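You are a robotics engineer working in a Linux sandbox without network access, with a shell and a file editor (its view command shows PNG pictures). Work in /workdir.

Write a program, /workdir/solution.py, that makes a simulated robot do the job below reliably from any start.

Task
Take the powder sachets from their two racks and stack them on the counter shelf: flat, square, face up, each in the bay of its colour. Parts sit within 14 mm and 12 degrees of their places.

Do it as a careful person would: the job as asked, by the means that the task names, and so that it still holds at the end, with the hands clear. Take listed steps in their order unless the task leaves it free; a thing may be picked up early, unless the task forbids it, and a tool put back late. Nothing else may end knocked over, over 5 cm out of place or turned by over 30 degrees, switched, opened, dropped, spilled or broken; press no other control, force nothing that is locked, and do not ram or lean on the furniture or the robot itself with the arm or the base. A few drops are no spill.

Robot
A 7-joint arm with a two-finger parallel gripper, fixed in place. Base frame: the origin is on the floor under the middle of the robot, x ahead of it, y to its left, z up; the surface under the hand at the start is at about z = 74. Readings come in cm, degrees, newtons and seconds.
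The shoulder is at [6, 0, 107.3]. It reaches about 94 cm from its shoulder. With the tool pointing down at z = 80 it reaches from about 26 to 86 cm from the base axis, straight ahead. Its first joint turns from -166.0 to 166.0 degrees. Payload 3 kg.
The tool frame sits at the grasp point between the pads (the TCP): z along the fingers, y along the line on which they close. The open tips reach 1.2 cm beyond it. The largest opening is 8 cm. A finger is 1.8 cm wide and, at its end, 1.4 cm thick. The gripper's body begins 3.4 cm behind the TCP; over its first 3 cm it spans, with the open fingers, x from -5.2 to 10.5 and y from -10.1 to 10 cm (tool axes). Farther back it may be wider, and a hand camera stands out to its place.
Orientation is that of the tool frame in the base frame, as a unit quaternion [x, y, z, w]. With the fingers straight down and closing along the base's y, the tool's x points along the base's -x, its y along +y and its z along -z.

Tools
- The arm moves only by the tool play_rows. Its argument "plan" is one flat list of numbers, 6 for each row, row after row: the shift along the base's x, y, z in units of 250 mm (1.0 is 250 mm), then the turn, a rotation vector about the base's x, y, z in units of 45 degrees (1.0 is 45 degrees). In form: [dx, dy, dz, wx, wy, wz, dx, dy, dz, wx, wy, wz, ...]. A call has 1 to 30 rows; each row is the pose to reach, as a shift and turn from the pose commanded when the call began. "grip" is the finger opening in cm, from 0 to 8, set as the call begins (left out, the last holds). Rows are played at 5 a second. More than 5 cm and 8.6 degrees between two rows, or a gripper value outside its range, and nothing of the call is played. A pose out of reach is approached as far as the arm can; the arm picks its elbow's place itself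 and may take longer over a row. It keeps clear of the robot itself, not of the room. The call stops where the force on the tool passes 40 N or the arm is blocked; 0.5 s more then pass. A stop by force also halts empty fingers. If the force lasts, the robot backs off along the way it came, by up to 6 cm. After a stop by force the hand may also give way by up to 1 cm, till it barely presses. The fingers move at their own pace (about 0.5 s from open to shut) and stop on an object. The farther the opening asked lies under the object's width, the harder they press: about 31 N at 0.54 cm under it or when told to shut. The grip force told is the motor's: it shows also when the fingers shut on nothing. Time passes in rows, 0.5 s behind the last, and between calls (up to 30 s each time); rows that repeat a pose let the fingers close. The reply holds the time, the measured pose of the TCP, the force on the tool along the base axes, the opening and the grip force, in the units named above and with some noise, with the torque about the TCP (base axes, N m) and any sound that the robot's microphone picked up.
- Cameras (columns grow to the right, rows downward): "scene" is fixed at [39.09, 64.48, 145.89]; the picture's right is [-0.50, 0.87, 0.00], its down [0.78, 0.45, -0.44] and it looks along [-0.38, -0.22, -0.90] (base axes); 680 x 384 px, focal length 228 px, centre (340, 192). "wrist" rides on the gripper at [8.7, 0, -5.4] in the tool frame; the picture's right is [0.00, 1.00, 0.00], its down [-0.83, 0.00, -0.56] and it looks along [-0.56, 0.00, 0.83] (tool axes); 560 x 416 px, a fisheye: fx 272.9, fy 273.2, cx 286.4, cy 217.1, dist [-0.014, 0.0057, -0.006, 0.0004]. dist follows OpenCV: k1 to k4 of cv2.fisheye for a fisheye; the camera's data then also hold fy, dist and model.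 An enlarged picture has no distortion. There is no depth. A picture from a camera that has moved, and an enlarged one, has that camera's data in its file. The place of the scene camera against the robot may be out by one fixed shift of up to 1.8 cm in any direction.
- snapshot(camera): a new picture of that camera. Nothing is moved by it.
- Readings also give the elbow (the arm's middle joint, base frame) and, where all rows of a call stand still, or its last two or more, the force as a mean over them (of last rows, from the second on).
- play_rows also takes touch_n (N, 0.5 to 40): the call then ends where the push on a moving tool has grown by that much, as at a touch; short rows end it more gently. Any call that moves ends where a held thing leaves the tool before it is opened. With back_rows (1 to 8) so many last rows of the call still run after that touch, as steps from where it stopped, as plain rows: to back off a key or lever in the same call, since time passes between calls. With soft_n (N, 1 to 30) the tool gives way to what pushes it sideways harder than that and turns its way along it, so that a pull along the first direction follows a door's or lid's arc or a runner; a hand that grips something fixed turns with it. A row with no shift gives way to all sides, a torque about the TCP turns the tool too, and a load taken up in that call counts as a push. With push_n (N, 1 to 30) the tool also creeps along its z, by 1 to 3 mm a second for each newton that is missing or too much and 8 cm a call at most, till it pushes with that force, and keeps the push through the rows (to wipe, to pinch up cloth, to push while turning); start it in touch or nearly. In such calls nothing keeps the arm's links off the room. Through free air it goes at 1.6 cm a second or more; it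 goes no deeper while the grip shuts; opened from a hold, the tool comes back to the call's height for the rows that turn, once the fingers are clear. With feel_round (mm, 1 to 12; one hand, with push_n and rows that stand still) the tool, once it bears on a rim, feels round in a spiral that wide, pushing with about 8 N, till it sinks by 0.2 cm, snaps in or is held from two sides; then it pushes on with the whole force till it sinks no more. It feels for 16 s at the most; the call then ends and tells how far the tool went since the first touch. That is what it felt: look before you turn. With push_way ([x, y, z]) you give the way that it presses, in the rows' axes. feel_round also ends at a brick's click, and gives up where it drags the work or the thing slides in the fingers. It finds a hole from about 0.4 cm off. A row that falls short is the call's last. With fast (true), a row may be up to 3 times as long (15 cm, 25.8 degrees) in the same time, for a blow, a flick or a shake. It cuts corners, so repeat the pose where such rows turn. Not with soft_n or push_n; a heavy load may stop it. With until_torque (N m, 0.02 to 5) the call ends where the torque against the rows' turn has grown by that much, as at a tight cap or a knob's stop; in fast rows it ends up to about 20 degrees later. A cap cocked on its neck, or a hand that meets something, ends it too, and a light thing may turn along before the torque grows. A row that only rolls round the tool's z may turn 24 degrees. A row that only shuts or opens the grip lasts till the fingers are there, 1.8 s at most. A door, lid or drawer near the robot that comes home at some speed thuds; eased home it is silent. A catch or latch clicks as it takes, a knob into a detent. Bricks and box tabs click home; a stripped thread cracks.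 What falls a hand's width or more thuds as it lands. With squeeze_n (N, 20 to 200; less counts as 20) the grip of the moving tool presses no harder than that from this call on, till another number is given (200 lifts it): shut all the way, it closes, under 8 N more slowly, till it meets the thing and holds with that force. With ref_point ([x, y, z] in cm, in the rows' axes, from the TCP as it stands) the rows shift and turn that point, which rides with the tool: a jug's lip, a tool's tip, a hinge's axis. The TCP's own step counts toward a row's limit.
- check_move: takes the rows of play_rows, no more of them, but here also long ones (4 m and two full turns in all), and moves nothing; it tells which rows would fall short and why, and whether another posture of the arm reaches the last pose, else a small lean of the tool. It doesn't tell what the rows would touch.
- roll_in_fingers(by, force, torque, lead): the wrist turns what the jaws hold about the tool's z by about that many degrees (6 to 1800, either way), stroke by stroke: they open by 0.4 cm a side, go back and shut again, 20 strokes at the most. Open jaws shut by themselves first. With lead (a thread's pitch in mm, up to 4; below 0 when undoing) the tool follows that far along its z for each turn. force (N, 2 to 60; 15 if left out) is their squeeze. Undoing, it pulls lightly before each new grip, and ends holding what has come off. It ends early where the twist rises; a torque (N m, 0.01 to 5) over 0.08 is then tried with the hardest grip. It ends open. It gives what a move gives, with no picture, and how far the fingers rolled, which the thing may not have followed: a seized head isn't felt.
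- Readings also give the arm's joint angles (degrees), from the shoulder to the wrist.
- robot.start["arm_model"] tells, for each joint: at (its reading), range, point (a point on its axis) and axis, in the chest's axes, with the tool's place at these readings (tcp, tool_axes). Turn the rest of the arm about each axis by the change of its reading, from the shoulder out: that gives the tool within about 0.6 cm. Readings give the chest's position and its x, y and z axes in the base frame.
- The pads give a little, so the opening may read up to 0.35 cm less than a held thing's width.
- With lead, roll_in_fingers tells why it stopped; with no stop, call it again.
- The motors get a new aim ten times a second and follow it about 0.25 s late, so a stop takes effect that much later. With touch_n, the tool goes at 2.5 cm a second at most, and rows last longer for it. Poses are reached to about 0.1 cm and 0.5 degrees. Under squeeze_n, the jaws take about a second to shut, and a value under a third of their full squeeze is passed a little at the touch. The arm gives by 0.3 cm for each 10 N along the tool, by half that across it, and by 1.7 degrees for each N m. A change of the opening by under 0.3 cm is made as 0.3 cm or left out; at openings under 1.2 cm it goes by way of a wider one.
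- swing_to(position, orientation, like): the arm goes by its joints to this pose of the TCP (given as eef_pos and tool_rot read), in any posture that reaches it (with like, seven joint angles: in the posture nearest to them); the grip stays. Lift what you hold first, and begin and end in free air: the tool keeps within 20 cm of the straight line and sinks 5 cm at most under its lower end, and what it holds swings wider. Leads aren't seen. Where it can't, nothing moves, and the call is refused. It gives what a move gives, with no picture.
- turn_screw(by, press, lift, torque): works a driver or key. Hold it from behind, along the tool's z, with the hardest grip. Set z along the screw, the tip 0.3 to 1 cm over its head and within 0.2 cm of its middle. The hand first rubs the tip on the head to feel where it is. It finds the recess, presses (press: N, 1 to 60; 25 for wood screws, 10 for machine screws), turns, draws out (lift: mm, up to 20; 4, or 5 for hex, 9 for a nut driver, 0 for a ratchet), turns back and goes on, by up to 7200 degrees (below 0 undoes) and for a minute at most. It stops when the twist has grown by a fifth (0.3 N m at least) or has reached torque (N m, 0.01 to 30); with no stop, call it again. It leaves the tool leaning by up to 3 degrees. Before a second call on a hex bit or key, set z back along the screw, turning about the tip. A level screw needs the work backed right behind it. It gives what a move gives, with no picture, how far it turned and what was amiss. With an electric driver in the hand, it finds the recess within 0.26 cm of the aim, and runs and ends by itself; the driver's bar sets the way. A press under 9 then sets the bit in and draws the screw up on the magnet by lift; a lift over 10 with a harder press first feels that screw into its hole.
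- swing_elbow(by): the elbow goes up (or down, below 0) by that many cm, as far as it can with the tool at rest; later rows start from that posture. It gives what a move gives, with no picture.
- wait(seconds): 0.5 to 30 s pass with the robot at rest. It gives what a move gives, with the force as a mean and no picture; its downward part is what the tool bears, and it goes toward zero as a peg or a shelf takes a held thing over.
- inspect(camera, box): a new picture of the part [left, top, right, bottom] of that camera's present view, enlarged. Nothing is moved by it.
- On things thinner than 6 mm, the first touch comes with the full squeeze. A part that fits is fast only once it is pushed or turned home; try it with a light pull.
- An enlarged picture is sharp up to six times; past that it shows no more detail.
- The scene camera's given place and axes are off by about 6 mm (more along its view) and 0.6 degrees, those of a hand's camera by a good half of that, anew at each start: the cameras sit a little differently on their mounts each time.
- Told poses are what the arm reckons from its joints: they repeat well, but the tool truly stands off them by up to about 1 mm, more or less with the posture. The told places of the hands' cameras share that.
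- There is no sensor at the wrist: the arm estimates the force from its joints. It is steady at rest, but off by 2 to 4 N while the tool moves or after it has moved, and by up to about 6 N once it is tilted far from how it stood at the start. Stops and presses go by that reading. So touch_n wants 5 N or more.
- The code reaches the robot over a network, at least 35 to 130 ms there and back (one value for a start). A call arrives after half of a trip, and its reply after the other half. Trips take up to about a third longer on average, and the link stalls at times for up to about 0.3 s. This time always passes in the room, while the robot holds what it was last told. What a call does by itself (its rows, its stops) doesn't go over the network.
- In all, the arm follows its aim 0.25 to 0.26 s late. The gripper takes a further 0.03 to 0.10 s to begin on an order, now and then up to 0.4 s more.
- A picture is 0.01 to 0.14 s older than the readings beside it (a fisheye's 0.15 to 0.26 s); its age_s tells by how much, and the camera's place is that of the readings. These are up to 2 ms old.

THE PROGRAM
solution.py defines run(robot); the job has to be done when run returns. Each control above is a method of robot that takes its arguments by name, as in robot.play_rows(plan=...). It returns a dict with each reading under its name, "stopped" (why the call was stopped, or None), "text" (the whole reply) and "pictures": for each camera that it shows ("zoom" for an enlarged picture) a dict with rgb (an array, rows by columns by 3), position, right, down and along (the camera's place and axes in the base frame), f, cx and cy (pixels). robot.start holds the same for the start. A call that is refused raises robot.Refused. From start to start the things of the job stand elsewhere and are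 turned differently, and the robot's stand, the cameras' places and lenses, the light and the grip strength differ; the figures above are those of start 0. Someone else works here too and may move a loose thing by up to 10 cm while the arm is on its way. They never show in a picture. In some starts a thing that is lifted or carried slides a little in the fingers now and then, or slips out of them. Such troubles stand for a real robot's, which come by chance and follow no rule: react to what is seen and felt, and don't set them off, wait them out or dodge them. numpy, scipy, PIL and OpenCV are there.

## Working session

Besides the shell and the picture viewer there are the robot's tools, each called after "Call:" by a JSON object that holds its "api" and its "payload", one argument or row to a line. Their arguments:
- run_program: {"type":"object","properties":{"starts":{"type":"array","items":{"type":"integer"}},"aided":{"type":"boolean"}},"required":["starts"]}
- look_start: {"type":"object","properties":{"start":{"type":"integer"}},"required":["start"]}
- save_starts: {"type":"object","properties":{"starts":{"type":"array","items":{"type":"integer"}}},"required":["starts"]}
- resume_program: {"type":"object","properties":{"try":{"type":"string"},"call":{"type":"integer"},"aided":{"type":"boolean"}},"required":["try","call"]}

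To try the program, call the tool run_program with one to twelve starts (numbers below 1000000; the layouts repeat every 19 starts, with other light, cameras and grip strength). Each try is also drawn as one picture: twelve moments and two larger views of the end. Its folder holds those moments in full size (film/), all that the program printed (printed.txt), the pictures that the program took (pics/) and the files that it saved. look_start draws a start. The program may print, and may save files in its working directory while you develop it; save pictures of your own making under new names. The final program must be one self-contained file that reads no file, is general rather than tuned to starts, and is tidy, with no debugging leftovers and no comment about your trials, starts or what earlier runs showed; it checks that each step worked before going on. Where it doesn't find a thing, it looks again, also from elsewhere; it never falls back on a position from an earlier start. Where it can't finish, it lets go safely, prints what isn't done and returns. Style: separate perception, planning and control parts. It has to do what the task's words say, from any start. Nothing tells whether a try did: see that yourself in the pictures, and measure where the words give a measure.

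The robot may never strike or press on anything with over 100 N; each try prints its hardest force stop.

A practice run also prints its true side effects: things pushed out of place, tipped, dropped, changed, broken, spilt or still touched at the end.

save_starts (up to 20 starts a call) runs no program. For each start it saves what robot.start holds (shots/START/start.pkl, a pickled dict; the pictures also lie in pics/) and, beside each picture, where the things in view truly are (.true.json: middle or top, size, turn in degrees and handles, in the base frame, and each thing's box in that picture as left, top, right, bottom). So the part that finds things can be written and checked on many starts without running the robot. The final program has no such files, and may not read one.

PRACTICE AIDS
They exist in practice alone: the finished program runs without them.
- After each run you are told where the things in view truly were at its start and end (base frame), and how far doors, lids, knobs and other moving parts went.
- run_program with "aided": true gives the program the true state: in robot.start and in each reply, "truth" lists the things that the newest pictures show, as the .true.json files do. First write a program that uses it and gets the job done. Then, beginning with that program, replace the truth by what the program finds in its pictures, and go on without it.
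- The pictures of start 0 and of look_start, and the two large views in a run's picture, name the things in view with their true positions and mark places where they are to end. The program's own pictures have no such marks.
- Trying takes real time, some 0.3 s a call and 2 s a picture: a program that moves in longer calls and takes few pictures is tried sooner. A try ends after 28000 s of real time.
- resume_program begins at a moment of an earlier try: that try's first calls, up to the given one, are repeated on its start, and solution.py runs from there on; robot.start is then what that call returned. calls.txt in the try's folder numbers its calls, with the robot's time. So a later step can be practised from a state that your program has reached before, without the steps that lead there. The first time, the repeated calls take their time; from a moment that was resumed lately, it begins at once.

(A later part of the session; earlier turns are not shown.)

```bash
cd /workdir; cat src/50_control* src/60_job*
```

```text
# =============================================================================
# Control
# =============================================================================

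class Setback(Exception):
    """A step did not work."""


class Lost(Exception):
    """A sachet is nowhere to be seen."""


class Arm:
    """Moves of the tool to frames in the base, and pictures of its camera."""

    def __init__(self, robot):
        self.robot, self.state = robot, robot.start
        self.kinematics = Kinematics(robot.start)
        self.mount = np.zeros(6)
        self.settled = False    # whether a picture, which is a little old, would show the tool where it is

    @property
    def tool(self):
        return Frame(np.array(self.state["eef_pos"], float), Rotation.from_quat(self.state["tool_rot"]).as_matrix())

    @property
    def gap(self):
        return self.state["finger_gap"]

    def holds(self):
        return 0.15 < self.gap < 1.25 * THICK and self.state["grip_force"] > 8

    def swing(self, goal):
        """Rise into free air and go to the goal; False if there is no way or the move was stopped."""
        posture = self.kinematics.posture(goal)
        if posture is None or not self.rise(HOVER - 1):
            return False
        try:
            self.state = self.robot.swing_to(position=goal.origin.tolist(), like=posture.tolist(),
                                             orientation=Rotation.from_matrix(goal.axes).as_quat().tolist())
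        except self.robot.Refused:
            return False
        self.settled = False
        return not self.state["stopped"]

    def move(self, *goals, step=3.0, spin=None, rest=0, **options):
        """Go straight through the goals at `step` cm and `spin` degrees a row, then rest; False if it fell short."""
        path, spin = [self.tool], spin or min(8.0, 4 * step)
        for goal in goals:
            last = path[-1]
            count = int(max(np.linalg.norm(goal.origin - last.origin) / step, np.linalg.norm(last.turn_to(goal)) / spin)) + 1
            path += [last.toward(goal, (k + 1) / count) for k in range(count)]
        path += [path[-1]] * rest
        for first in range(0, len(path) - 1, 30):
            begin = path[first]
            rows = [np.append((frame.origin - begin.origin) / 25, begin.turn_to(frame) / 45)
                    for frame in path[first + 1:first + 31]]
            try:
                self.state = self.robot.play_rows(plan=np.concatenate(rows).tolist(), **options)
            except self.robot.Refused:
                return False
            self.settled = rest > 0 and not self.state["stopped"]
            if self.state["stopped"]:
                return False
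        return np.linalg.norm(self.tool.origin - path[-1].origin) < 0.5

    def carry(self, goal):
        """Go straight to the goal, turning the way that the wrist's range allows."""
        posture = self.kinematics.posture(goal)
        if posture is None:
            return False
        midway = self.kinematics.forward((posture + self.state["joint angles"]) / 2)[0]
        halfway = self.tool.toward(goal, 0.5)
        if halfway.axes[:, 0] @ midway.axes[:, 0] < 0:
            halfway = Frame(halfway.origin, turn(UP, 180) @ halfway.axes)
        return self.move(halfway, goal, step=5.0, spin=16.0, rest=1, fast=True)

    def rise(self, height, step=3.0):
        return self.tool.origin[2] > height - 0.3 or self.move(at_height(self.tool, height), step=step)

    def grip(self, opening):
        self.move(rest=4, grip=opening)

    def look(self):
        if not self.settled:
            self.move(rest=1)
        picture = self.robot.snapshot(camera="wrist")["pictures"]["wrist"]
        return View(picture, self.tool, hand_solids(self.gap), self.mount)

    def views_from(self, places):
        """A view from each of the places that the arm gets to, or from as near as it reaches."""
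        for place in places:
            if self.swing(self.kinematics.within_reach(place)):
                yield self.look()


# =============================================================================
# The job
# =============================================================================

ATTEMPTS = 6        # at each step
ROUNDS = 2          # through all the sachets


class Survey:
    """Takes the camera round, and keeps the poses and contents of the shelf and the racks."""

    def __init__(self, arm):
        self.arm, self.shelf, self.racks = arm, None, []

    def others(self, thing):
        return [other for other in (self.shelf, *self.racks) if other is not thing]

    def find_shelf(self):
        """Find the shelf, read its labels and calibrate the camera on it."""
        shoulder = self.arm.kinematics.shoulder
        for height in (108, 115):
            for bearing in (25, 0, 50, -25, -50):
                for view in self.arm.views_from([downward(shoulder + 38 * heading(bearing) + height * UP, bearing)]):
                    ahead = Shelf(np.append((shoulder + 55 * heading(bearing))[:2], bearing))
                    support, pose = search(view, ahead, (), 35.0, 60.0)
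                    if support > 0.25 and self.examine(Shelf(pose)):
                        return
        raise Setback("the shelf was not found")

    def examine(self, shelf):
        views = list(self.arm.views_from(shelf_views(shelf)))
        if len(views) < 3:
            return False
        shelf.pose = search(views[0], shelf, (), 12.0, 20.0)[1]
        mount, support = calibrate(views, shelf)
        shelf.colours = read_bays(views[0], shelf)
        if support < SURE or not shelf.colours:
            return False
        self.shelf, self.arm.mount = shelf, mount
        return True

    def find_rack(self, side):
        """Find the rack on one side of the shelf, and read it."""
        beside = np.append(Frame.on_table(self.shelf.pose).to_base((2, side * 33, 0))[:2], self.shelf.pose[2])
        rack = Rack(beside, side)
        for radius in (14.0, 24.0):
            for view in self.arm.views_from(rack_views(self.shelf, side)):
                support, pose = search(view, rack, self.others(rack), radius, 35.0)
                if support > SURE:
                    rack.pose = pose
                    self.racks.append(rack)
                    return self.read_rack(rack, [read_slots(view, rack)])
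        raise Setback(f"{rack} was not found")

    def row_views(self, rack, slots):
        """Views of the rack from over these slots, or from over the last place of its row that is in reach."""
        for slot in slots:
            slot -= max(self.arm.kinematics.overreach(rack, slot), 0) / PITCH
            for view in self.arm.views_from([over_slot(rack, slot, HOVER)]):
                if self.update(view, rack):
                    yield view

    def read_rack(self, rack, readings):
        """Add readings from along the rack's row until each unread slot's colour and facing are plain."""
        for view in self.row_views(rack, (0.5, 5.5, 2.5, 7, 4, 1.5)):
            readings.append(read_slots(view, rack))
            if len(readings) > 2:
                rack.slots = [new if old is UNREAD else old for old, new in zip(rack.slots, judge_slots(readings))]
            if UNREAD not in rack.slots:
                return

    def recount(self, rack):
        """Look into the slots again, for sachets that are gone from theirs or have dropped into another."""
        for view in self.row_views(rack, (7, 4, 1)):
            under = Frame.on_table(rack.pose).to_local(view.tool.origin)[0]
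            for slot, sachet in enumerate(rack.slots):
                if abs(rack.slot_x(slot) - under) < 1.15 * PITCH:
                    rack.slots[slot] = (sachet or UNREAD) if slot_filled(view, rack, slot) else None
        if UNREAD in rack.slots:
            self.read_rack(rack, [])

    def update(self, view, thing):
        pose = track(view, thing, self.others(thing))
        if pose is not None:
            thing.pose = pose
        return pose is not None

    def confirm(self, thing):
        """A view that shows the thing still standing where it stood: from here, or else from elsewhere."""
        before = thing.pose
        lookouts = shelf_views(thing)[:3] if thing is self.shelf else rack_views(self.shelf, thing.side)
        view = next((view for view in chain([self.arm.look()], self.arm.views_from(lookouts)) if self.update(view, thing)), None)
        if view is None or apart(before, thing.pose):
            raise Setback(f"{thing} was not {'where expected' if view else 'to be seen'}")
        return view

    def approach(self, thing, place):
        if not self.arm.swing(place):
            raise Setback(f"the hand did not get to {thing}")
        view = self.confirm(thing)
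        if np.linalg.norm(view.tool.origin - place.origin) > 1.0:
            raise Setback(f"{thing} was not plain to see from close by")
        return view

    def things(self):
        return [self.shelf, *self.racks, *Beyond.all_round(self.shelf, self.racks)]

    def find_stray(self, colour, spot):
        """The frame of a sachet of that colour that lies about near the spot, or None."""
        for _ in range(2):
            views = list(self.arm.views_from(views_round(self.shelf, spot)))
            if len(views) < 2:
                return None
            any(self.update(view, self.shelf) for view in views)
            maps = [HueMap(view, self.things(), colour) for view in views]
            score, stray = fit_stray(maps, Relief.from_above(spot, self.things()))
            if score < 0.035:
                return None
            if np.hypot(*(stray.origin - spot)[:2]) < 12:
                break
            spot = stray.origin
        return stray

    def stack_grown(self, bay):
        places = [over_bay(self.shelf, bay, SWING + 2, yaw) for yaw in (0, 180)]
        views = [view for view in self.arm.views_from(places) if self.update(view, self.shelf)]
        return len(views) == 2 and stack_grown(views, self.shelf, bay)


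class Job:
    """Moves the sachets one by one, colour by colour, and notes what it could not do."""

    def __init__(self, robot):
        self.arm = Arm(robot)
        self.survey = Survey(self.arm)
        self.setbacks = {}      # the last one of each task that is still open
        self.closed = set()     # bays on which nothing more may be laid

    @property
    def shelf(self):
        return self.survey.shelf

    def attempt(self, step, recover, *arguments):
        """Repeat a step until it works, recovering after each setback."""
        for left in reversed(range(ATTEMPTS)):
            try:
                return step(*arguments)
            except Setback:
                recover()
                if not left:
                    raise

    def let_go(self):
        """Open the fingers, if they are shut, and take them straight up."""
        if self.arm.gap < PICK_OPENING - 0.3:
            self.arm.grip(PICK_OPENING)
        self.arm.rise(HOVER, step=1.5)

    def lift_clear(self):
        """Take the held sachet back up to where it can be carried."""
        self.arm.rise(HOVER, step=1.5)

    # ---- at the racks

    def pinch(self, rack, slot):
        """Shut the fingers on the top edge of the sachet in a slot."""
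        arm = self.arm
        view = self.survey.approach(rack, over_slot(rack, slot, HOVER))
        if not slot_filled(view, rack, slot):
            raise Setback("its slot is empty")
        arm.move(over_slot(rack, slot, SACHET_TOP + 6), grip=PICK_OPENING)
        if not arm.move(over_slot(rack, slot, SACHET_TOP - 0.8), step=0.5, touch_n=8):
            raise Setback("the fingers met something on their way down")
        # Their thick roots pass between the neighbours only once the fingers are nearly shut.
        arm.move(arm.tool, arm.tool, over_slot(rack, slot, SACHET_TOP - PINCH), step=0.25, touch_n=8, grip=SNUG_OPENING)
        arm.grip(0)
        if not arm.holds() or not pinched_right(arm.look(), rack.slots[slot].colour):
            raise Setback("the fingers missed it")

    def slide(self, rack, distance):
        """Draw the rack in along its row by the pinched sachet, or push it back."""
        before, row = self.arm.tool, heading(rack.pose[2])
        slid = self.arm.move(before.shifted(-distance * row), step=0.5, touch_n=15)
        drawn = (before.origin - self.arm.tool.origin) @ row
        rack.pose, rack.drawn = rack.pose - drawn * row, rack.drawn + drawn
        if not slid:
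            raise Setback(f"{rack} did not slide")

    def take(self, rack, slot):
        """Lift a sachet out; gives the hold on it, or None if it slipped and did not fall back into its slot.

        A rack is drawn in while some of its sachets are out of reach, and pushed back once none are.
        """
        arm, filled = self.arm, rack.known()
        if arm.kinematics.overreach(rack, slot) > 0.5:
            self.pinch(rack, filled[0])
            self.slide(rack, arm.kinematics.overreach(rack, filled[-1]))
            self.let_go()
        self.pinch(rack, slot)
        room = -arm.kinematics.overreach(rack, filled[-1])
        if rack.drawn > 0.5 and (room > rack.drawn or len(filled) == 1):
            self.slide(rack, -min(rack.drawn, room))
        if arm.rise(HOVER, step=1.5) and arm.holds():
            return Hold(np.sign(rack.slots[slot].facing * heading(rack.pose[2]) @ arm.tool.axes[:, 1]))
        self.let_go()
        if slot_filled(self.survey.approach(rack, over_slot(rack, slot, HOVER)), rack, slot):
            raise Setback("it slipped back into its slot")
        return None

    def return_rack(self, rack):
        """Push back a rack that is still drawn in."""
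        known = rack.known()
        if not known:
            raise Setback("it holds no sachet to push it by")
        self.pinch(rack, known[0])
        self.slide(rack, -min(rack.drawn, -self.arm.kinematics.overreach(rack, known[0])))
        self.let_go()

    def put_back(self, rack, slot):
        """Lower the held sachet into its slot."""
        self.survey.approach(rack, over_slot(rack, slot, SWING))
        self.arm.move(over_slot(rack, slot, SACHET_TOP + WIDTH), over_slot(rack, slot, SACHET_TOP - PINCH),
                      step=0.5, touch_n=8)
        if self.arm.tool.origin[2] > SACHET_TOP + 1.5:
            raise Setback("it did not go back into its slot")

    # ---- at the shelf

    def stand(self, bay, hold):
        """Set the held sachet on its lower edge on the stack; gives the plan to go on with, or None if it fell."""
        arm, shelf = self.arm, self.shelf
        entry = Laying(shelf, bay, hold).entry()
        if arm.carry(entry):
            self.survey.confirm(shelf)
        if not arm.holds():
            return None
        laying = Laying(shelf, bay, hold)
        if np.linalg.norm(arm.tool.origin - entry.origin) > 1.0 and not arm.carry(laying.entry()) and arm.holds():
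            raise Setback("the hand did not get to the shelf")
        if arm.move(laying.standing(3.5), step=2.0):
            arm.move(laying.standing(0.5), step=0.25, touch_n=6)
        elif arm.holds():
            raise Setback("it met something on its way down")
        return laying if arm.holds() else None

    def tip_over(self, laying):
        """Let the standing sachet sink over, with a finger under it as far as the hand can follow."""
        arm = self.arm
        arm.grip(PICK_OPENING)
        arm.move(laying.propping(57, PICK_OPENING), step=0.6)
        arm.move(*(laying.propping(slope, LAY_OPENING) for slope in (48, 40, 30)), laying.released(),
                 step=0.5, grip=LAY_OPENING)

    def see_top(self, bay):
        """The pose in its bay of the top sachet; looks from here first, then from elsewhere."""
        places = [over_bay(self.shelf, bay, SWING + 2, yaw) for yaw in (0, 180)] + shelf_views(self.shelf)[1:3]
        for view in chain([self.arm.look()], self.arm.views_from(places)):
            pose = read_top(view, self.shelf, bay) if self.survey.update(view, self.shelf) else None
            if pose is not None:
                return pose
        return None

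    def square_up(self, bay):
        """See that the top sachet lies in its place, and push it home from the front while it doesn't."""
        arm = self.arm
        for left in reversed(range(3)):
            arm.rise(SWING)
            pose = self.see_top(bay)
            if pose is None:
                self.closed.add(bay)
                raise Setback("the top sachet does not lie flat and face up")
            if not needs_nudge(pose):
                return
            before, home = plan_nudge(self.shelf, bay, pose)
            if left and arm.swing(at_height(before, HOVER)) and arm.move(before, step=0.5, touch_n=8):
                arm.move(home, step=0.3, touch_n=10)
                arm.move(before, step=1.0)
        raise Setback("the top sachet lies askew or too far forward")

    def in_order(self, bay):
        if not self.arm.swing(over_bay(self.shelf, bay, SWING + 2)):
            return False
        return self.see_top(bay) is not None if self.shelf.counts[bay] else floor_bare(self.arm.look(), self.shelf, bay)

    # ---- after a fall

    def reach_down(self, place, opening, back=6.0):
        """Bring the fingers to a place among the things: from above, and the last part along themselves."""
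        before = place.shifted(-back * place.axes[:, 2])
        if not self.arm.swing(at_height(before, SWING)) or not self.arm.move(before, step=0.5, touch_n=10, grip=opening):
            raise Setback("the hand did not get to it")
        return self.arm.move(place, step=0.3, touch_n=6)

    def pick_up(self, pinch):
        """Take up a stray and turn the hand upright over the things."""
        arm, (_, first, *raising) = self.arm, pinch.path
        if not self.reach_down(first, pinch.opening) or not arm.move(*raising, step=0.5, touch_n=12):
            arm.move(arm.tool.shifted(-4 * arm.tool.axes[:, 2]), step=1.0)
            raise Setback("the fingers met something on their way to it")
        arm.grip(0)
        high = CARRY + pinch.hold.span + abs(pinch.hold.offset) / 2
        if not arm.holds() or not arm.move(at_height(arm.tool, high), step=0.5, touch_n=12):
            raise Setback("it did not come up")
        arm.move(upright(arm.tool), spin=6.0)
        return pinch.hold

    def stand_up(self, stray):
        """Raise a sachet that lies flat, so that the fingers get at its edge."""
        arm, shelf = self.arm, self.shelf
        (x, y, z), _, slope = in_shelf(shelf, stray)
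        if slope > 20 or abs(y) > 1.5 * BAY_PITCH or z > BACK_TOP - 1:
            raise Setback("it lies where the fingers can't get at it")
        if x < -BAY_DEEP:
            opening, path = plan_from_counter(shelf, stray)
        else:
            bay = int(round(1 - y / BAY_PITCH))
            opening, path = plan_from_bay(shelf, bay, stray)
            if path[0].origin[2] - TIP < LIP_TOP:
                top, shift = plan_drag(shelf, stray)
                self.reach_down(top.shifted(-0.6 * UP), 0.0)
                arm.move(arm.tool.shifted(shift), step=0.3)
                self.survey.approach(shelf, over_bay(shelf, bay, SWING))
                opening, path = plan_from_bay(shelf, bay, stray)
        if not self.reach_down(path[0], opening):
            raise Setback("the fingers met something on their way to it")
        arm.move(*path[1:], step=0.5, touch_n=25)
        arm.rise(HOVER, step=1.0)

    def retrieve(self, bay, spots):
        """Take up again a fallen sachet, looking round each of the spots; None if it lies on its stack already."""
        colour, survey = self.shelf.colours[bay], self.survey
        stray = next(filter(None, (survey.find_stray(colour, spot) for spot in spots)), None)
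        if (stray is None or on_its_stack(self.shelf, bay, stray)) and survey.stack_grown(bay):
            return None
        if stray is None:
            raise Lost("it fell and was not found again")
        spots[0] = stray.origin
        pinch = plan_pinch(stray, Relief.from_above(stray.origin, survey.things()), self.arm.kinematics)
        if pinch is None:
            self.stand_up(stray)
            raise Setback("it fell and could not be taken up")
        return self.pick_up(pinch)

    # ---- the whole

    def lay(self, bay, hold):
        """Lay the held sachet on its stack; False if it fell."""
        laying = self.attempt(self.stand, self.lift_clear, bay, hold)
        if laying:
            self.tip_over(laying)
        return laying is not None

    def transfer(self, rack, slot, bay):
        hold = self.attempt(self.take, self.let_go, rack, slot)
        rack.slots[slot] = None
        if not self.lay(bay, hold):
            self.make_good(bay)
        self.shelf.counts[bay] += 1
        self.square_up(bay)

    def make_good(self, bay):
        """Bring a fallen sachet onto its stack."""
        frame = Frame.on_table(self.shelf.pose)
        try:
            for _ in range(ATTEMPTS):
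                self.let_go()
                spots = [self.arm.tool.origin, *frame.to_base([(-14, 12, 0), (-14, -12, 0)])]
                hold = self.attempt(self.retrieve, self.let_go, bay, spots)
                if hold is None or self.lay(bay, hold) and self.survey.stack_grown(bay):
                    return
            raise Setback("it fell again and again")
        except (Setback, Lost) as failure:
            self.let_go()
            self.closed.update(other for other in range(BAYS) if not self.in_order(other))
            raise Setback(str(failure)) from None

    def perform(self, task, step, *arguments):
        """Do a step; if it fails, let go, note that and leave the way free for the next."""
        self.setbacks.pop(task, None)
        try:
            step(*arguments)
        except Setback as setback:
            self.setbacks[task] = setback
            self.let_go()

    def fill(self, bay):
        colour = self.shelf.colours[bay]
        for rack in self.survey.racks:
            for slot in reversed(rack.filled()):
                if rack.slots[slot].colour == colour and bay not in self.closed:
                    self.perform(f"the {colour} sachet from slot {slot + 1} of {rack}", self.transfer, rack, slot, bay)

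    def work(self):
        survey = self.survey
        survey.find_shelf()
        for side in (1, -1):
            self.perform(f"the sachets on the {SIDES[side]}", survey.find_rack, side)
        for _ in range(ROUNDS):
            if any(rack.filled() for rack in survey.racks):
                for bay in range(BAYS):
                    self.fill(bay)
                for rack in survey.racks:
                    survey.recount(rack)
        for rack in survey.racks:
            if rack.drawn > 1.5:
                self.perform(f"pushing back {rack}", self.attempt, self.return_rack, self.let_go, rack)
        for bay, colour in enumerate(self.shelf.colours):
            if self.shelf.counts[bay] and self.arm.swing(over_bay(self.shelf, bay, SWING)):
                self.perform(f"the {colour} stack", self.square_up, bay)

    def report(self):
        lines = [f"{task}: {setback}" for task, setback in self.setbacks.items()]
        lines += [f"{len(rack.filled())} sachets are left in {rack}" for rack in self.survey.racks if rack.filled()]
        return "\n".join(f"Not done: {line}" for line in lines) or f"Done: {sum(self.shelf.counts)} sachets are stacked."


def run(robot):
    job = Job(robot)
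    job.perform("the job", job.work)
    job.arm.rise(PARK)
    print(job.report())
```

```bash
cd /workdir; cat src/20_view* src/30_read* src/35_stray*
```

```text
# =============================================================================
# Perception
# =============================================================================

SURE = 0.55     # the support from which a fitted pose is believed


def first_hit(eye, points, solids):
    """The share of the way from the eye to each of the points that is free of the convex solids."""
    rays = points - eye
    free = np.ones(rays.shape[:-1])
    for solid in solids:
        room = solid[:, 3] - 0.04 - solid[:, :3] @ eye
        rate = rays @ solid[:, :3].T
        rate[np.abs(rate) < 1e-9] = 1e-9
        cut = room / rate
        enter = np.where(rate < 0, cut, 0).max(-1).clip(0)
        free = np.where(enter < np.where(rate > 0, cut, 1).min(-1), np.minimum(free, enter), free)
    return free


class View:
    """A picture of the hand camera.  `mount` is the camera's error: turn (rad) and shift."""

    def __init__(self, picture, tool, hand, mount):
        self.rgb = np.asarray(picture["rgb"], np.float32)
        self.log = np.log(cv2.GaussianBlur(self.rgb, (0, 0), 0.8) + 12.0)
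        self.focal = np.array([picture["f"], picture.get("fy", picture["f"])])
        self.centre = np.array([picture["cx"], picture["cy"]])
        self.dist = picture["dist"]
        self.told = Frame(np.array(picture["position"], float),
                          np.array([picture["right"], picture["down"], picture["along"]], float).T)
        self.tool, self.hand = tool, hand
        chroma = -np.diff(self.log, axis=-1)
        plain = chroma[(np.abs(chroma - (0.06, 0.15)) < 0.25).all(-1) & (self.rgb.min(-1) > 40)]
        self.grey = np.percentile(plain, 25, axis=0) if len(plain) > 1000 else np.array([0.05, 0.1])
        self.remount(mount)

    def remount(self, mount):
        self.camera = Frame(self.told.to_base(mount[3:]), self.told.axes @ Rotation.from_rotvec(mount[:3]).as_matrix())

    def project(self, points):
        local = self.camera.to_local(points)
        radius = np.hypot(local[..., 0], local[..., 1]) + 1e-9
        angle = np.arctan2(radius, local[..., 2])
        bent = angle * np.polyval([*self.dist[::-1], 1.0], np.minimum(angle, 1.3) ** 2)
        return self.centre + self.focal * local[..., :2] * (bent / radius)[..., None]

    def sees(self, points, things=()):
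        """Which points are inside the picture and not behind the hand or one of the things."""
        pixels = self.project(points)
        seen = (pixels > 3).all(-1) & (pixels < np.array(self.rgb.shape[1::-1]) - 4).all(-1)
        seen &= np.linalg.norm((pixels - self.centre) / self.focal, axis=-1) < 1.0
        seen[seen] = first_hit(self.camera.origin, points[seen], self.tool.place(self.hand) + solids_of(things)) == 1
        return seen

    @staticmethod
    def read(image, pixels):
        where = [pixels[..., 1], pixels[..., 0]]
        return np.stack([map_coordinates(image[..., c], where, order=1, mode="nearest") for c in range(3)], -1)

    def colours(self, points):
        """Brightness (a logarithm) and chroma (red to green, green to blue, against grey) at the points."""
        log = self.read(self.log, self.project(points))
        return log.max(-1), -np.diff(log, axis=-1) - self.grey


class EdgeMatch:
    """The edge strength across each visible edge point of a thing, at its assumed pose."""
    STEP = 0.5

    def __init__(self, view, thing, others, reach):
        frame = Frame.on_table(thing.pose)
        local, tangents = thing.edges()
        seen = view.sees(frame.to_base(local), [thing, *others])
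        self.view, self.local = view, local[seen]
        points = frame.to_base(self.local)
        self.pixels = view.project(points)
        along = view.project(frame.to_base(self.local + 0.05 * tangents[seen])) - self.pixels
        along /= np.linalg.norm(along, axis=1, keepdims=True) + 1e-9
        self.normals = along[:, ::-1] * (1, -1)
        self.slopes = np.stack([(self.offsets(thing.pose + step) / 0.02) for step in 0.02 * np.eye(3)], -1)
        span = np.abs(self.slopes) @ reach
        self.half = int((min(span.max(initial=0), 60) + 6) / self.STEP)
        across = self.STEP * np.arange(-self.half, self.half + 1)
        line = self.pixels[:, None] + across[:, None] * self.normals[:, None]
        colour = np.mean([view.read(view.log, line + k * along[:, None]) for k in (-2, 0, 2)], 0)
        gradient = np.gradient(colour, self.STEP, axis=1)
        self.strength = np.linalg.norm(gradient, axis=-1)
        if thing.BRIGHT_TOPS:
            self.strength *= gradient.sum(-1) > -0.3 * self.strength

    def offsets(self, pose):
        """How far the edges move in the picture, across themselves, if the thing is at `pose`."""
        moved = self.view.project(Frame.on_table(pose).to_base(self.local))
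        return ((moved - self.pixels) * self.normals).sum(-1)

    def best_shift(self, reach):
        """The change of pose, within reach, that lays the most edges onto edges of the picture."""
        capped = self.strength / (self.strength + 0.06)
        sharp = capped - uniform_filter1d(capped, 17, axis=1)
        shifts = grid(*[np.arange(-r, r + 1e-6, s) for r, s in zip(reach, (0.15, 0.15, 0.6))]).reshape(-1, 3)
        score = np.zeros(len(shifts))
        for profile, slope in zip(sharp, self.slopes):
            index = np.rint(shifts @ slope / self.STEP).astype(int) + self.half
            score += profile[np.clip(index, 0, 2 * self.half)]
        return shifts[score.argmax()]

    def lock(self, window):
        """Take for each point the strongest edge within `window` pixels."""
        width = int(window / self.STEP)
        part = self.strength[:, self.half - width:self.half + width + 1]
        best = part.argmax(1)
        inner = np.clip(best, 1, 2 * width - 1)
        left, peak, right = (part[np.arange(len(part)), inner + k] for k in (-1, 0, 1))
        fine = 0.5 * (right - left) / np.maximum(2 * peak - left - right, 1e-6)
        self.found = (inner - width + np.clip(fine, -1, 1)) * self.STEP
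        self.weight = (best == inner) * (peak > 0.02) * peak / (peak + 0.05)
        return self

    def misfit(self, pose):
        return self.weight * (self.offsets(pose) - self.found)

    def support(self, pose):
        """The share of the edge points that have an edge of the picture right under them."""
        hits = (self.weight > 0) & (np.abs(self.offsets(pose) - self.found) < 1.0)
        return hits.sum() / max(len(hits), 80)


def fit_edges(view, thing, others):
    """Move the thing's pose onto its edges in the picture; gives the support for the new pose."""
    reach = (1.5, 1.5, 4.2)
    thing.pose = thing.pose + EdgeMatch(view, thing, others, reach).best_shift(reach)
    for window in (3.0, 2.5):
        match, prior = EdgeMatch(view, thing, others, np.zeros(3)).lock(window), thing.pose
        thing.pose = least_squares(lambda pose: np.append(match.misfit(pose), pose - prior), prior,
                                   loss="cauchy", f_scale=0.4, diff_step=1e-6).x
    return match.support(thing.pose)


def calibrate(views, shelf):
    """Find the hand camera's mounting error, and the shelf's pose, from views all round it."""
    spread = np.array([0.006] * 3 + [0.3] * 3)
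    guess = np.append(np.zeros(6), shelf.pose)

    def misfit(values):
        for view in views:
            view.remount(values[:6])
        return np.concatenate([match.misfit(values[6:]) for match in matches] + [values[:6] / spread])

    for reach, window in ((1.5, 5.5), (0.9, 5.5), (0.6, 4.0), (0, 4.0), (0, 2.5), (0, 2.5)):
        matches = []
        for view in views:
            shelf.pose = guess[6:]
            if reach:
                within = reach * np.array([1.0, 1.0, 2.0])
                shelf.pose = shelf.pose + EdgeMatch(view, shelf, (), within).best_shift(within)
            matches.append(EdgeMatch(view, shelf, (), np.zeros(3)).lock(window))
        guess = least_squares(misfit, guess, loss="soft_l1", f_scale=0.4, x_scale=np.append(spread, (1, 1, 3))).x
        misfit(guess)
    shelf.pose = guess[6:]
    return guess[:6], min(match.support(shelf.pose) for match in matches)


def silhouette(view, thing):
    """The thing's outline, cast from the camera onto the level of the racks' tops."""
    rays = Frame.on_table(thing.pose).to_base(thing.outline()) - view.camera.origin
    cast = view.camera.origin + rays * (RACK_TOP - view.camera.origin[2]) / rays[:, 2:]
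    return cv2.convexHull(cast[:, :2].astype(np.float32))[:, 0]


def outline_matches(view, thing, others, radius, yaws):
    """Poses near the thing's at which its outline encloses tint and is ringed by grey, best first."""
    cell, span = 0.5, 30.0
    steps = np.arange(-radius - span, radius + span + cell / 2, cell)
    points = grid(thing.pose[0] + steps, thing.pose[1] + steps, [RACK_TOP])[:, :, 0]
    tint = np.linalg.norm(view.colours(points)[1], axis=-1)
    least, most = thing.tints()
    evidence = np.clip(np.minimum(2 * (tint / least - 1), 4 * (1 - tint / most)), -1, 1) * view.sees(points)
    evidence = np.ascontiguousarray(evidence.T, np.float32)
    for other in others:
        cv2.fillConvexPoly(evidence, np.int32(np.rint((silhouette(view, other) - points[0, 0, :2]) / cell)), 0.0)
    found = []
    for yaw in yaws:
        inside = np.zeros((int(2 * span / cell) + 1,) * 2, np.float32)
        outline = silhouette(view, replace(thing, pose=np.append(thing.pose[:2], yaw)))
        cv2.fillConvexPoly(inside, np.int32(np.rint((outline - thing.pose[:2] + span) / cell)), 1.0)
        ring = cv2.dilate(inside, np.ones((7, 7))) - inside
        score = cv2.matchTemplate(evidence, inside / inside.sum() - 0.5 * ring / ring.sum(), cv2.TM_CCORR)
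        for _ in range(3):
            _, best, _, where = cv2.minMaxLoc(score)
            found.append((best, np.append(thing.pose[:2] + np.array(where) * cell - radius, yaw)))
            cv2.circle(score, where, int(12 / cell), -9.0, -1)
    return sorted(found, key=lambda match: -match[0])


def best_fit(view, thing, others, poses):
    """Fit the thing's edges from each of the poses; gives the support and pose of the fit whose outline matches too."""
    found = [(0.0, 0.0, thing.pose)]
    for pose in poses:
        guess = replace(thing, pose=pose)
        support = fit_edges(view, guess, others)
        outline = outline_matches(view, guess, others, 0.0, guess.pose[2:])[0][0]
        if outline > thing.LEAST_OUTLINE:
            found.append((support + outline, support, guess.pose))
    return max(found, key=lambda match: match[0])[1:]


def search(view, thing, others, radius, swing):
    """Look for the thing within `radius` and `swing` of its pose; gives the support and the pose found."""
    seeds, poses = [], []
    for score, pose in outline_matches(view, thing, others, radius, thing.pose[2] + np.arange(-swing, swing + 1, 5.0)):
        if score > 0.3 and all(np.hypot(*(pose - old)[:2]) > 8 or abs(pose[2] - old[2]) > 20 for old in seeds):
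            seeds.append(pose)
    for pose in seeds[:4]:
        for near in (6.0, 2.0):
            yaws = pose[2] + near * np.arange(-2, 2.1, 0.4)
            pose = outline_matches(view, replace(thing, pose=pose), others, near, yaws)[0][1]
        poses += [pose + k * turn(UP, pose[2]) @ thing.PERIOD for k in (-1, 0, 1)]
    return best_fit(view, thing, others, poses)


def track(view, thing, others):
    """The pose of a thing that was seen before, or None if the view doesn't show it plainly."""
    outlined = outline_matches(view, thing, others, 11.0, thing.pose[2:])[0][1]
    support, pose = best_fit(view, thing, others, [thing.pose, outlined])
    if support < SURE or apart(pose, thing.pose):
        support, pose = search(view, thing, others, 13.0, 35.0)
    return pose if support > SURE else None


HUES = np.array([(0.693, 0.721), (0.668, -0.744), (-0.164, 0.986)])     # of COLOURS, as directions of chroma


def colour_votes(view, points):
    """For each colour, the share of the points that clearly have its hue."""
    chroma = view.colours(points.reshape(-1, 3))[1]
    along = chroma @ HUES.T
    clear = along.max(1) > 0.35
    return np.bincount(along.argmax(1)[clear], minlength=len(COLOURS)) / max(len(chroma), 1)


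def lettering(view, points, seen):
    """The contrast along rows of points 1 mm apart: high on the name band, low on a sachet's back."""
    brightness = view.read(view.log, view.project(points)).mean(-1)
    detail = brightness - uniform_filter1d(brightness, 21, axis=-1)
    return np.sqrt(np.mean(detail[seen] ** 2))


def read_bays(view, shelf):
    """The colour of each bay's label, or None unless all three are plain to see."""
    colours = []
    for bay in range(BAYS):
        label = grid([BAY_DEEP], shelf.bay_y(bay) + np.linspace(-0.8, 0.8, 15) * LABEL_HALF,
                     np.linspace(LABEL_LOW + 0.6, LABEL_HIGH - 0.6, 4))
        votes = colour_votes(view, Frame.on_table(shelf.pose).to_base(label))
        colours.append(COLOURS[votes.argmax()] if votes.max() > 0.6 else None)
    return colours if set(colours) == set(COLOURS) else None


def read_slot(view, rack, slot):
    """Votes for the colour of the sachet in the slot, and a vote (-1 to 1) for its facing."""
    frame, x = Frame.on_table(rack.pose), rack.slot_x(slot)
    aside = frame.to_local(view.camera.origin)[0] - x
    top = grid([x], np.arange(-7.4, 7.5, 0.2), SACHET_TOP - np.arange(0, 0.35, 0.1))
    ends = grid([x], np.outer([-1, 1], np.arange(6.6, 7.6, 0.15)).ravel(), SACHET_TOP - np.arange(0.2, 2, 0.15))
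    seams = frame.to_base(np.vstack([top.reshape(-1, 3), ends.reshape(-1, 3)]))
    votes = colour_votes(view, seams[view.sees(seams)])
    band = grid([x + 0.52 * np.sign(aside)], np.arange(-4.5, 4.5, 0.1), SACHET_TOP - np.arange(1.3, 2.8, 0.15))
    band = frame.to_base(band[0].swapaxes(0, 1))
    seen = view.sees(band, [rack])
    if abs(aside) < 5 or seen.mean() < 0.8:
        return votes, 0.0
    return votes, np.sign(aside) * np.clip((lettering(view, band, seen) - 0.085) / 0.03, -1, 1)


def read_slots(view, rack):
    return [read_slot(view, rack, slot) for slot in range(SLOTS)]


def judge_slots(readings):
    """What each slot holds, by the votes of several views; UNREAD where they don't make it plain."""
    sachets = []
    for slot in zip(*readings):
        votes, facing = (np.sum(column, 0) for column in zip(*slot))
        plain = abs(facing) > 0.8 and np.diff(np.sort(votes))[-1] > 0.65
        sachets.append(Sachet(COLOURS[votes.argmax()], int(np.sign(facing))) if plain else UNREAD)
    return sachets


def slot_filled(view, rack, slot):
    """Whether a slot, seen from above, shows the print and folds of a sachet rather than bare wood."""
    frame = Frame.on_table(rack.pose)
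    side = np.sign(frame.to_local(view.camera.origin)[1])
    strip = grid(rack.slot_x(slot) + np.arange(-0.7, 0.71, 0.1), side * np.arange(-2.5, 6.5, 0.1), [SACHET_TOP - 2])
    log = view.read(view.log, view.project(frame.to_base(strip[:, :, 0])))
    detail = np.sqrt(np.mean((log - uniform_filter1d(log, 31, axis=1)) ** 2, axis=(1, 2)))
    return detail.max() + np.sqrt(np.diff(log, axis=-1).var(1).sum(-1)).max() > 0.23


def pinched_right(view, colour):
    """Whether the fingers are on a seam of that colour, with the rack's side where it should be from there."""
    seam = view.tool.to_base(grid(np.arange(3.5, 7, 0.05), np.arange(-0.25, 0.26, 0.05), [-PINCH]))
    side = grid(BLOCK_HALF + np.array([-1.0, 1.0]), [-2, -1.75, -1.5, 1.5, 1.75, 2], [view.tool.origin[2] - RACK_TOP])
    wood, counter = np.linalg.norm(view.colours(view.tool.to_base(side[:, :, 0]))[1], axis=-1).mean(1)
    return colour_votes(view, seam)[COLOURS.index(colour)] > 0.08 and wood > counter + 0.1


def match_band(views, shelf, bay, level):
    """How well, and at which pose in the bay, the colourless name band of a sachet lying on `level` fits."""
    cell, slack = 0.1, 30
    xs, ys = (cell * np.arange(-half - slack, half + slack + 1) for half in np.rint([LENGTH, WIDTH] / np.array(2 * cell)))
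    x, y = np.meshgrid(np.abs(xs[slack:-slack]), ys[slack:-slack], indexing="ij")
    band = (x < BAND_HALF) & (y > BAND_NEAR) & (y < BAND_FAR)
    ring = (x < BAND_HALF + 0.6) & (y > BAND_NEAR - 0.5) & (y < BAND_FAR + 0.4) & ~band
    weight = np.where(x > BAND_HALF - 0.6, 3.0, 1.0)
    pattern = weight * ring / weight[ring].sum() - weight * band / weight[band].sum()
    points = grid(xs, ys, [level + 0.75 * THICK])[:, :, 0]
    hue, found = HUES[COLOURS.index(shelf.colours[bay])], []
    for yaw in np.add.outer((0, 180), np.arange(-15, 15.1, 1.5)).ravel():
        in_bay = Frame.on_table(shelf.pose).to_base(Frame.on_table((0, shelf.bay_y(bay), yaw)).to_base(points))
        tint = np.mean([np.clip(4 * view.colours(in_bay)[1] @ hue - 0.8, 0, 1) for view in views], 0)
        score = cv2.matchTemplate(np.float32(tint), np.float32(pattern), cv2.TM_CCORR)
        shift = cell * (np.array(np.unravel_index(score.argmax(), score.shape)) - slack)
        found.append((score.max(), np.append(turn(UP, yaw)[:2, :2] @ shift, wrap(2 * yaw) / 2)))
    return max(found, key=lambda match: match[0])


def read_top(view, shelf, bay):
    """The pose in its bay of the top sachet, or None unless it has the bay's colour and lies flat and face up."""
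    level = shelf.level(bay) - LAYER
    score, pose = match_band([view], shelf, bay, level)
    raised = match_band([view], shelf, bay, level + 2 * LAYER)[0]
    return pose if score > max(0.55, raised) else None


def stack_grown(views, shelf, bay):
    """Whether one more sachet than counted lies face up in a bay, by the parallax between opposite views."""
    counted, grown = (match_band(views, shelf, bay, shelf.level(bay) - k * LAYER)[0] for k in (1.4, 0.4))
    return grown > max(0.55, counted)


def floor_bare(view, shelf, bay):
    floor = grid(np.arange(-7, 7.1, 0.5), shelf.bay_y(bay) + np.arange(-4.5, 4.6, 0.5), [SHELF_FLOOR])
    return colour_votes(view, Frame.on_table(shelf.pose).to_base(floor)).sum() < 0.04


class Relief:
    """The heights at which the rays from an eye to the table's points first meet one of the things."""
    CELL, SPAN = 0.3, 48.0

    def __init__(self, eye, things):
        self.eye, self.corner = eye, eye[:2] - self.SPAN
        steps = np.arange(0, 2 * self.SPAN, self.CELL)
        self.table = grid(self.corner[0] + steps, self.corner[1] + steps, [TABLE])[:, :, 0]
        self.height = self.hit_height(solids_of(things))

    @staticmethod
    def from_above(spot, things):
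        return Relief(np.append(spot[:2], 1e4), things)

    def hit_height(self, solids):
        return self.eye[2] + first_hit(self.eye, self.table, solids) * (TABLE - self.eye[2])

    def cells(self, points):
        rays = points - self.eye
        cast = self.eye[:2] + rays[..., :2] * (TABLE - self.eye[2]) / rays[..., 2:]
        index = np.clip(np.rint((cast - self.corner) / self.CELL).astype(int), 0, len(self.table) - 1)
        return index[..., 0], index[..., 1]

    def clearance(self, points):
        return points[..., 2] - self.height[self.cells(points)]


class HueMap(Relief):
    """How strongly a view shows a colour's hue, and how far that is from what the known things would show."""

    def __init__(self, view, things, colour):
        super().__init__(view.camera.origin, things)
        along = view.colours(self.table)[1] @ HUES.T
        shown = np.clip(along.max(-1), 0, 1) * (along.argmax(-1) == COLOURS.index(colour))
        expected = np.zeros_like(shown)
        for thing in things:
            for solid, hue in thing.patches(colour):
                expected[self.hit_height(Frame.on_table(thing.pose).place([solid])) > np.maximum(self.height - 0.2, TABLE)] = hue
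        self.shown, self.surprise = (cv2.GaussianBlur(image, (0, 0), 1.3) for image in (shown, (shown - expected) ** 2 - shown ** 2))
        self.height[~view.sees(self.table)] = np.inf
        self.height[[0, -1]] = self.height[:, [0, -1]] = np.inf

    def gain(self, points, hues):
        """How much better the view is explained if the points have these hues."""
        cells = self.cells(points)
        return (self.surprise[cells] + hues * (2 * self.shown[cells] - hues)) * (points[..., 2] > self.height[cells] - 0.3)


def sachet_print():
    """Points all over a sachet, and the strength of its hue there on its face and on its back."""
    points = grid(np.linspace(-1, 1, 33)[1::2] * LENGTH / 2, np.linspace(-1, 1, 21)[1::2] * WIDTH / 2, [0.0]).reshape(-1, 3)
    x, y, _ = points.T

    def within(half_x, low_y, high_y):
        return np.clip(half_x - np.abs(x) + 0.5, 0, 1) * np.clip(np.minimum(y - low_y, high_y - y) + 0.5, 0, 1)

    face = 0.8 - 0.2 * within(BAND_HALF, -3.8, BAND_NEAR) - 0.8 * within(BAND_HALF, BAND_NEAR, BAND_FAR)
    return points, face, 0.8 - 0.52 * within(6.3, -3.2, 3.2)


def explained(maps, relief, centres, axes):
    """How much of the views' colour a sachet explains in each of these poses; less if it floats or is inside something."""
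    local, face, back = sachet_print()
    points = centres[:, None] + local @ axes.swapaxes(1, 2)
    clearance = relief.clearance(points)
    score = 0.3 * clearance.clip(-1, 0).mean(1) - 0.05 * (clearance.min(1) - 1.5).clip(0)
    for hue_map in maps:
        rays = hue_map.eye - centres
        facing = (rays * axes[:, :, 2]).sum(1) / rays[:, 2]
        area = (np.abs(facing) + 0.05) * ((hue_map.eye[2] - TABLE) / rays[:, 2]) ** 2
        surface = points + (0.25 * THICK * np.sign(facing)[:, None] * axes[:, :, 2])[:, None]
        score += area * hue_map.gain(surface, np.where(facing[:, None] > 0, face, back)).mean(1) / len(maps)
    return score


def fit_stray(maps, relief):
    """The score and frame (z out of its face) of the sachet that best explains the maps, by a random search."""
    x, y, _ = relief.eye
    spots = grid(x + np.arange(-30, 31), y + np.arange(-30, 31), np.arange(TABLE + 0.7, 92)).reshape(-1, 3)
    gains = [np.mean([hue_map.gain(spots, hue) for hue_map in maps], 0) for hue in (0.28, 0.7)]
    chance = np.max(gains, 0).clip(1e-3) ** 2 * (relief.clearance(spots) < WIDTH)
    random = np.random.default_rng(0)
    centres = random.choice(spots, 4096, p=chance / chance.sum()) + random.normal(0, 1.5, (4096, 3))
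    turns = Rotation.random(4096, random)
    flips = Rotation.from_rotvec(np.pi * np.vstack([np.eye(3), np.zeros((12, 3))]))
    scores = explained(maps, relief, centres, turns.as_matrix())
    for step, kept in zip(np.geomspace(2.0, 0.12, 36), np.geomspace(300, 2, 36).astype(int)):
        parents = np.argsort(-scores)[:kept].repeat(1500 // kept)
        noise = step * random.normal(size=(len(parents), 6)) * random.random((len(parents), 1))
        centres = centres[parents] + noise[:, :3]
        turns = Rotation.from_rotvec(noise[:, 3:] / 5) * turns[parents] * flips[random.integers(15, size=len(parents))]
        scores = explained(maps, relief, centres, turns.as_matrix()).reshape(kept, -1)
        scores = np.where(scores == scores.max(1, keepdims=True), scores, -9).ravel()
    best = scores.argmax()
    return scores[best], Frame(centres[best], turns[best].as_matrix())
```

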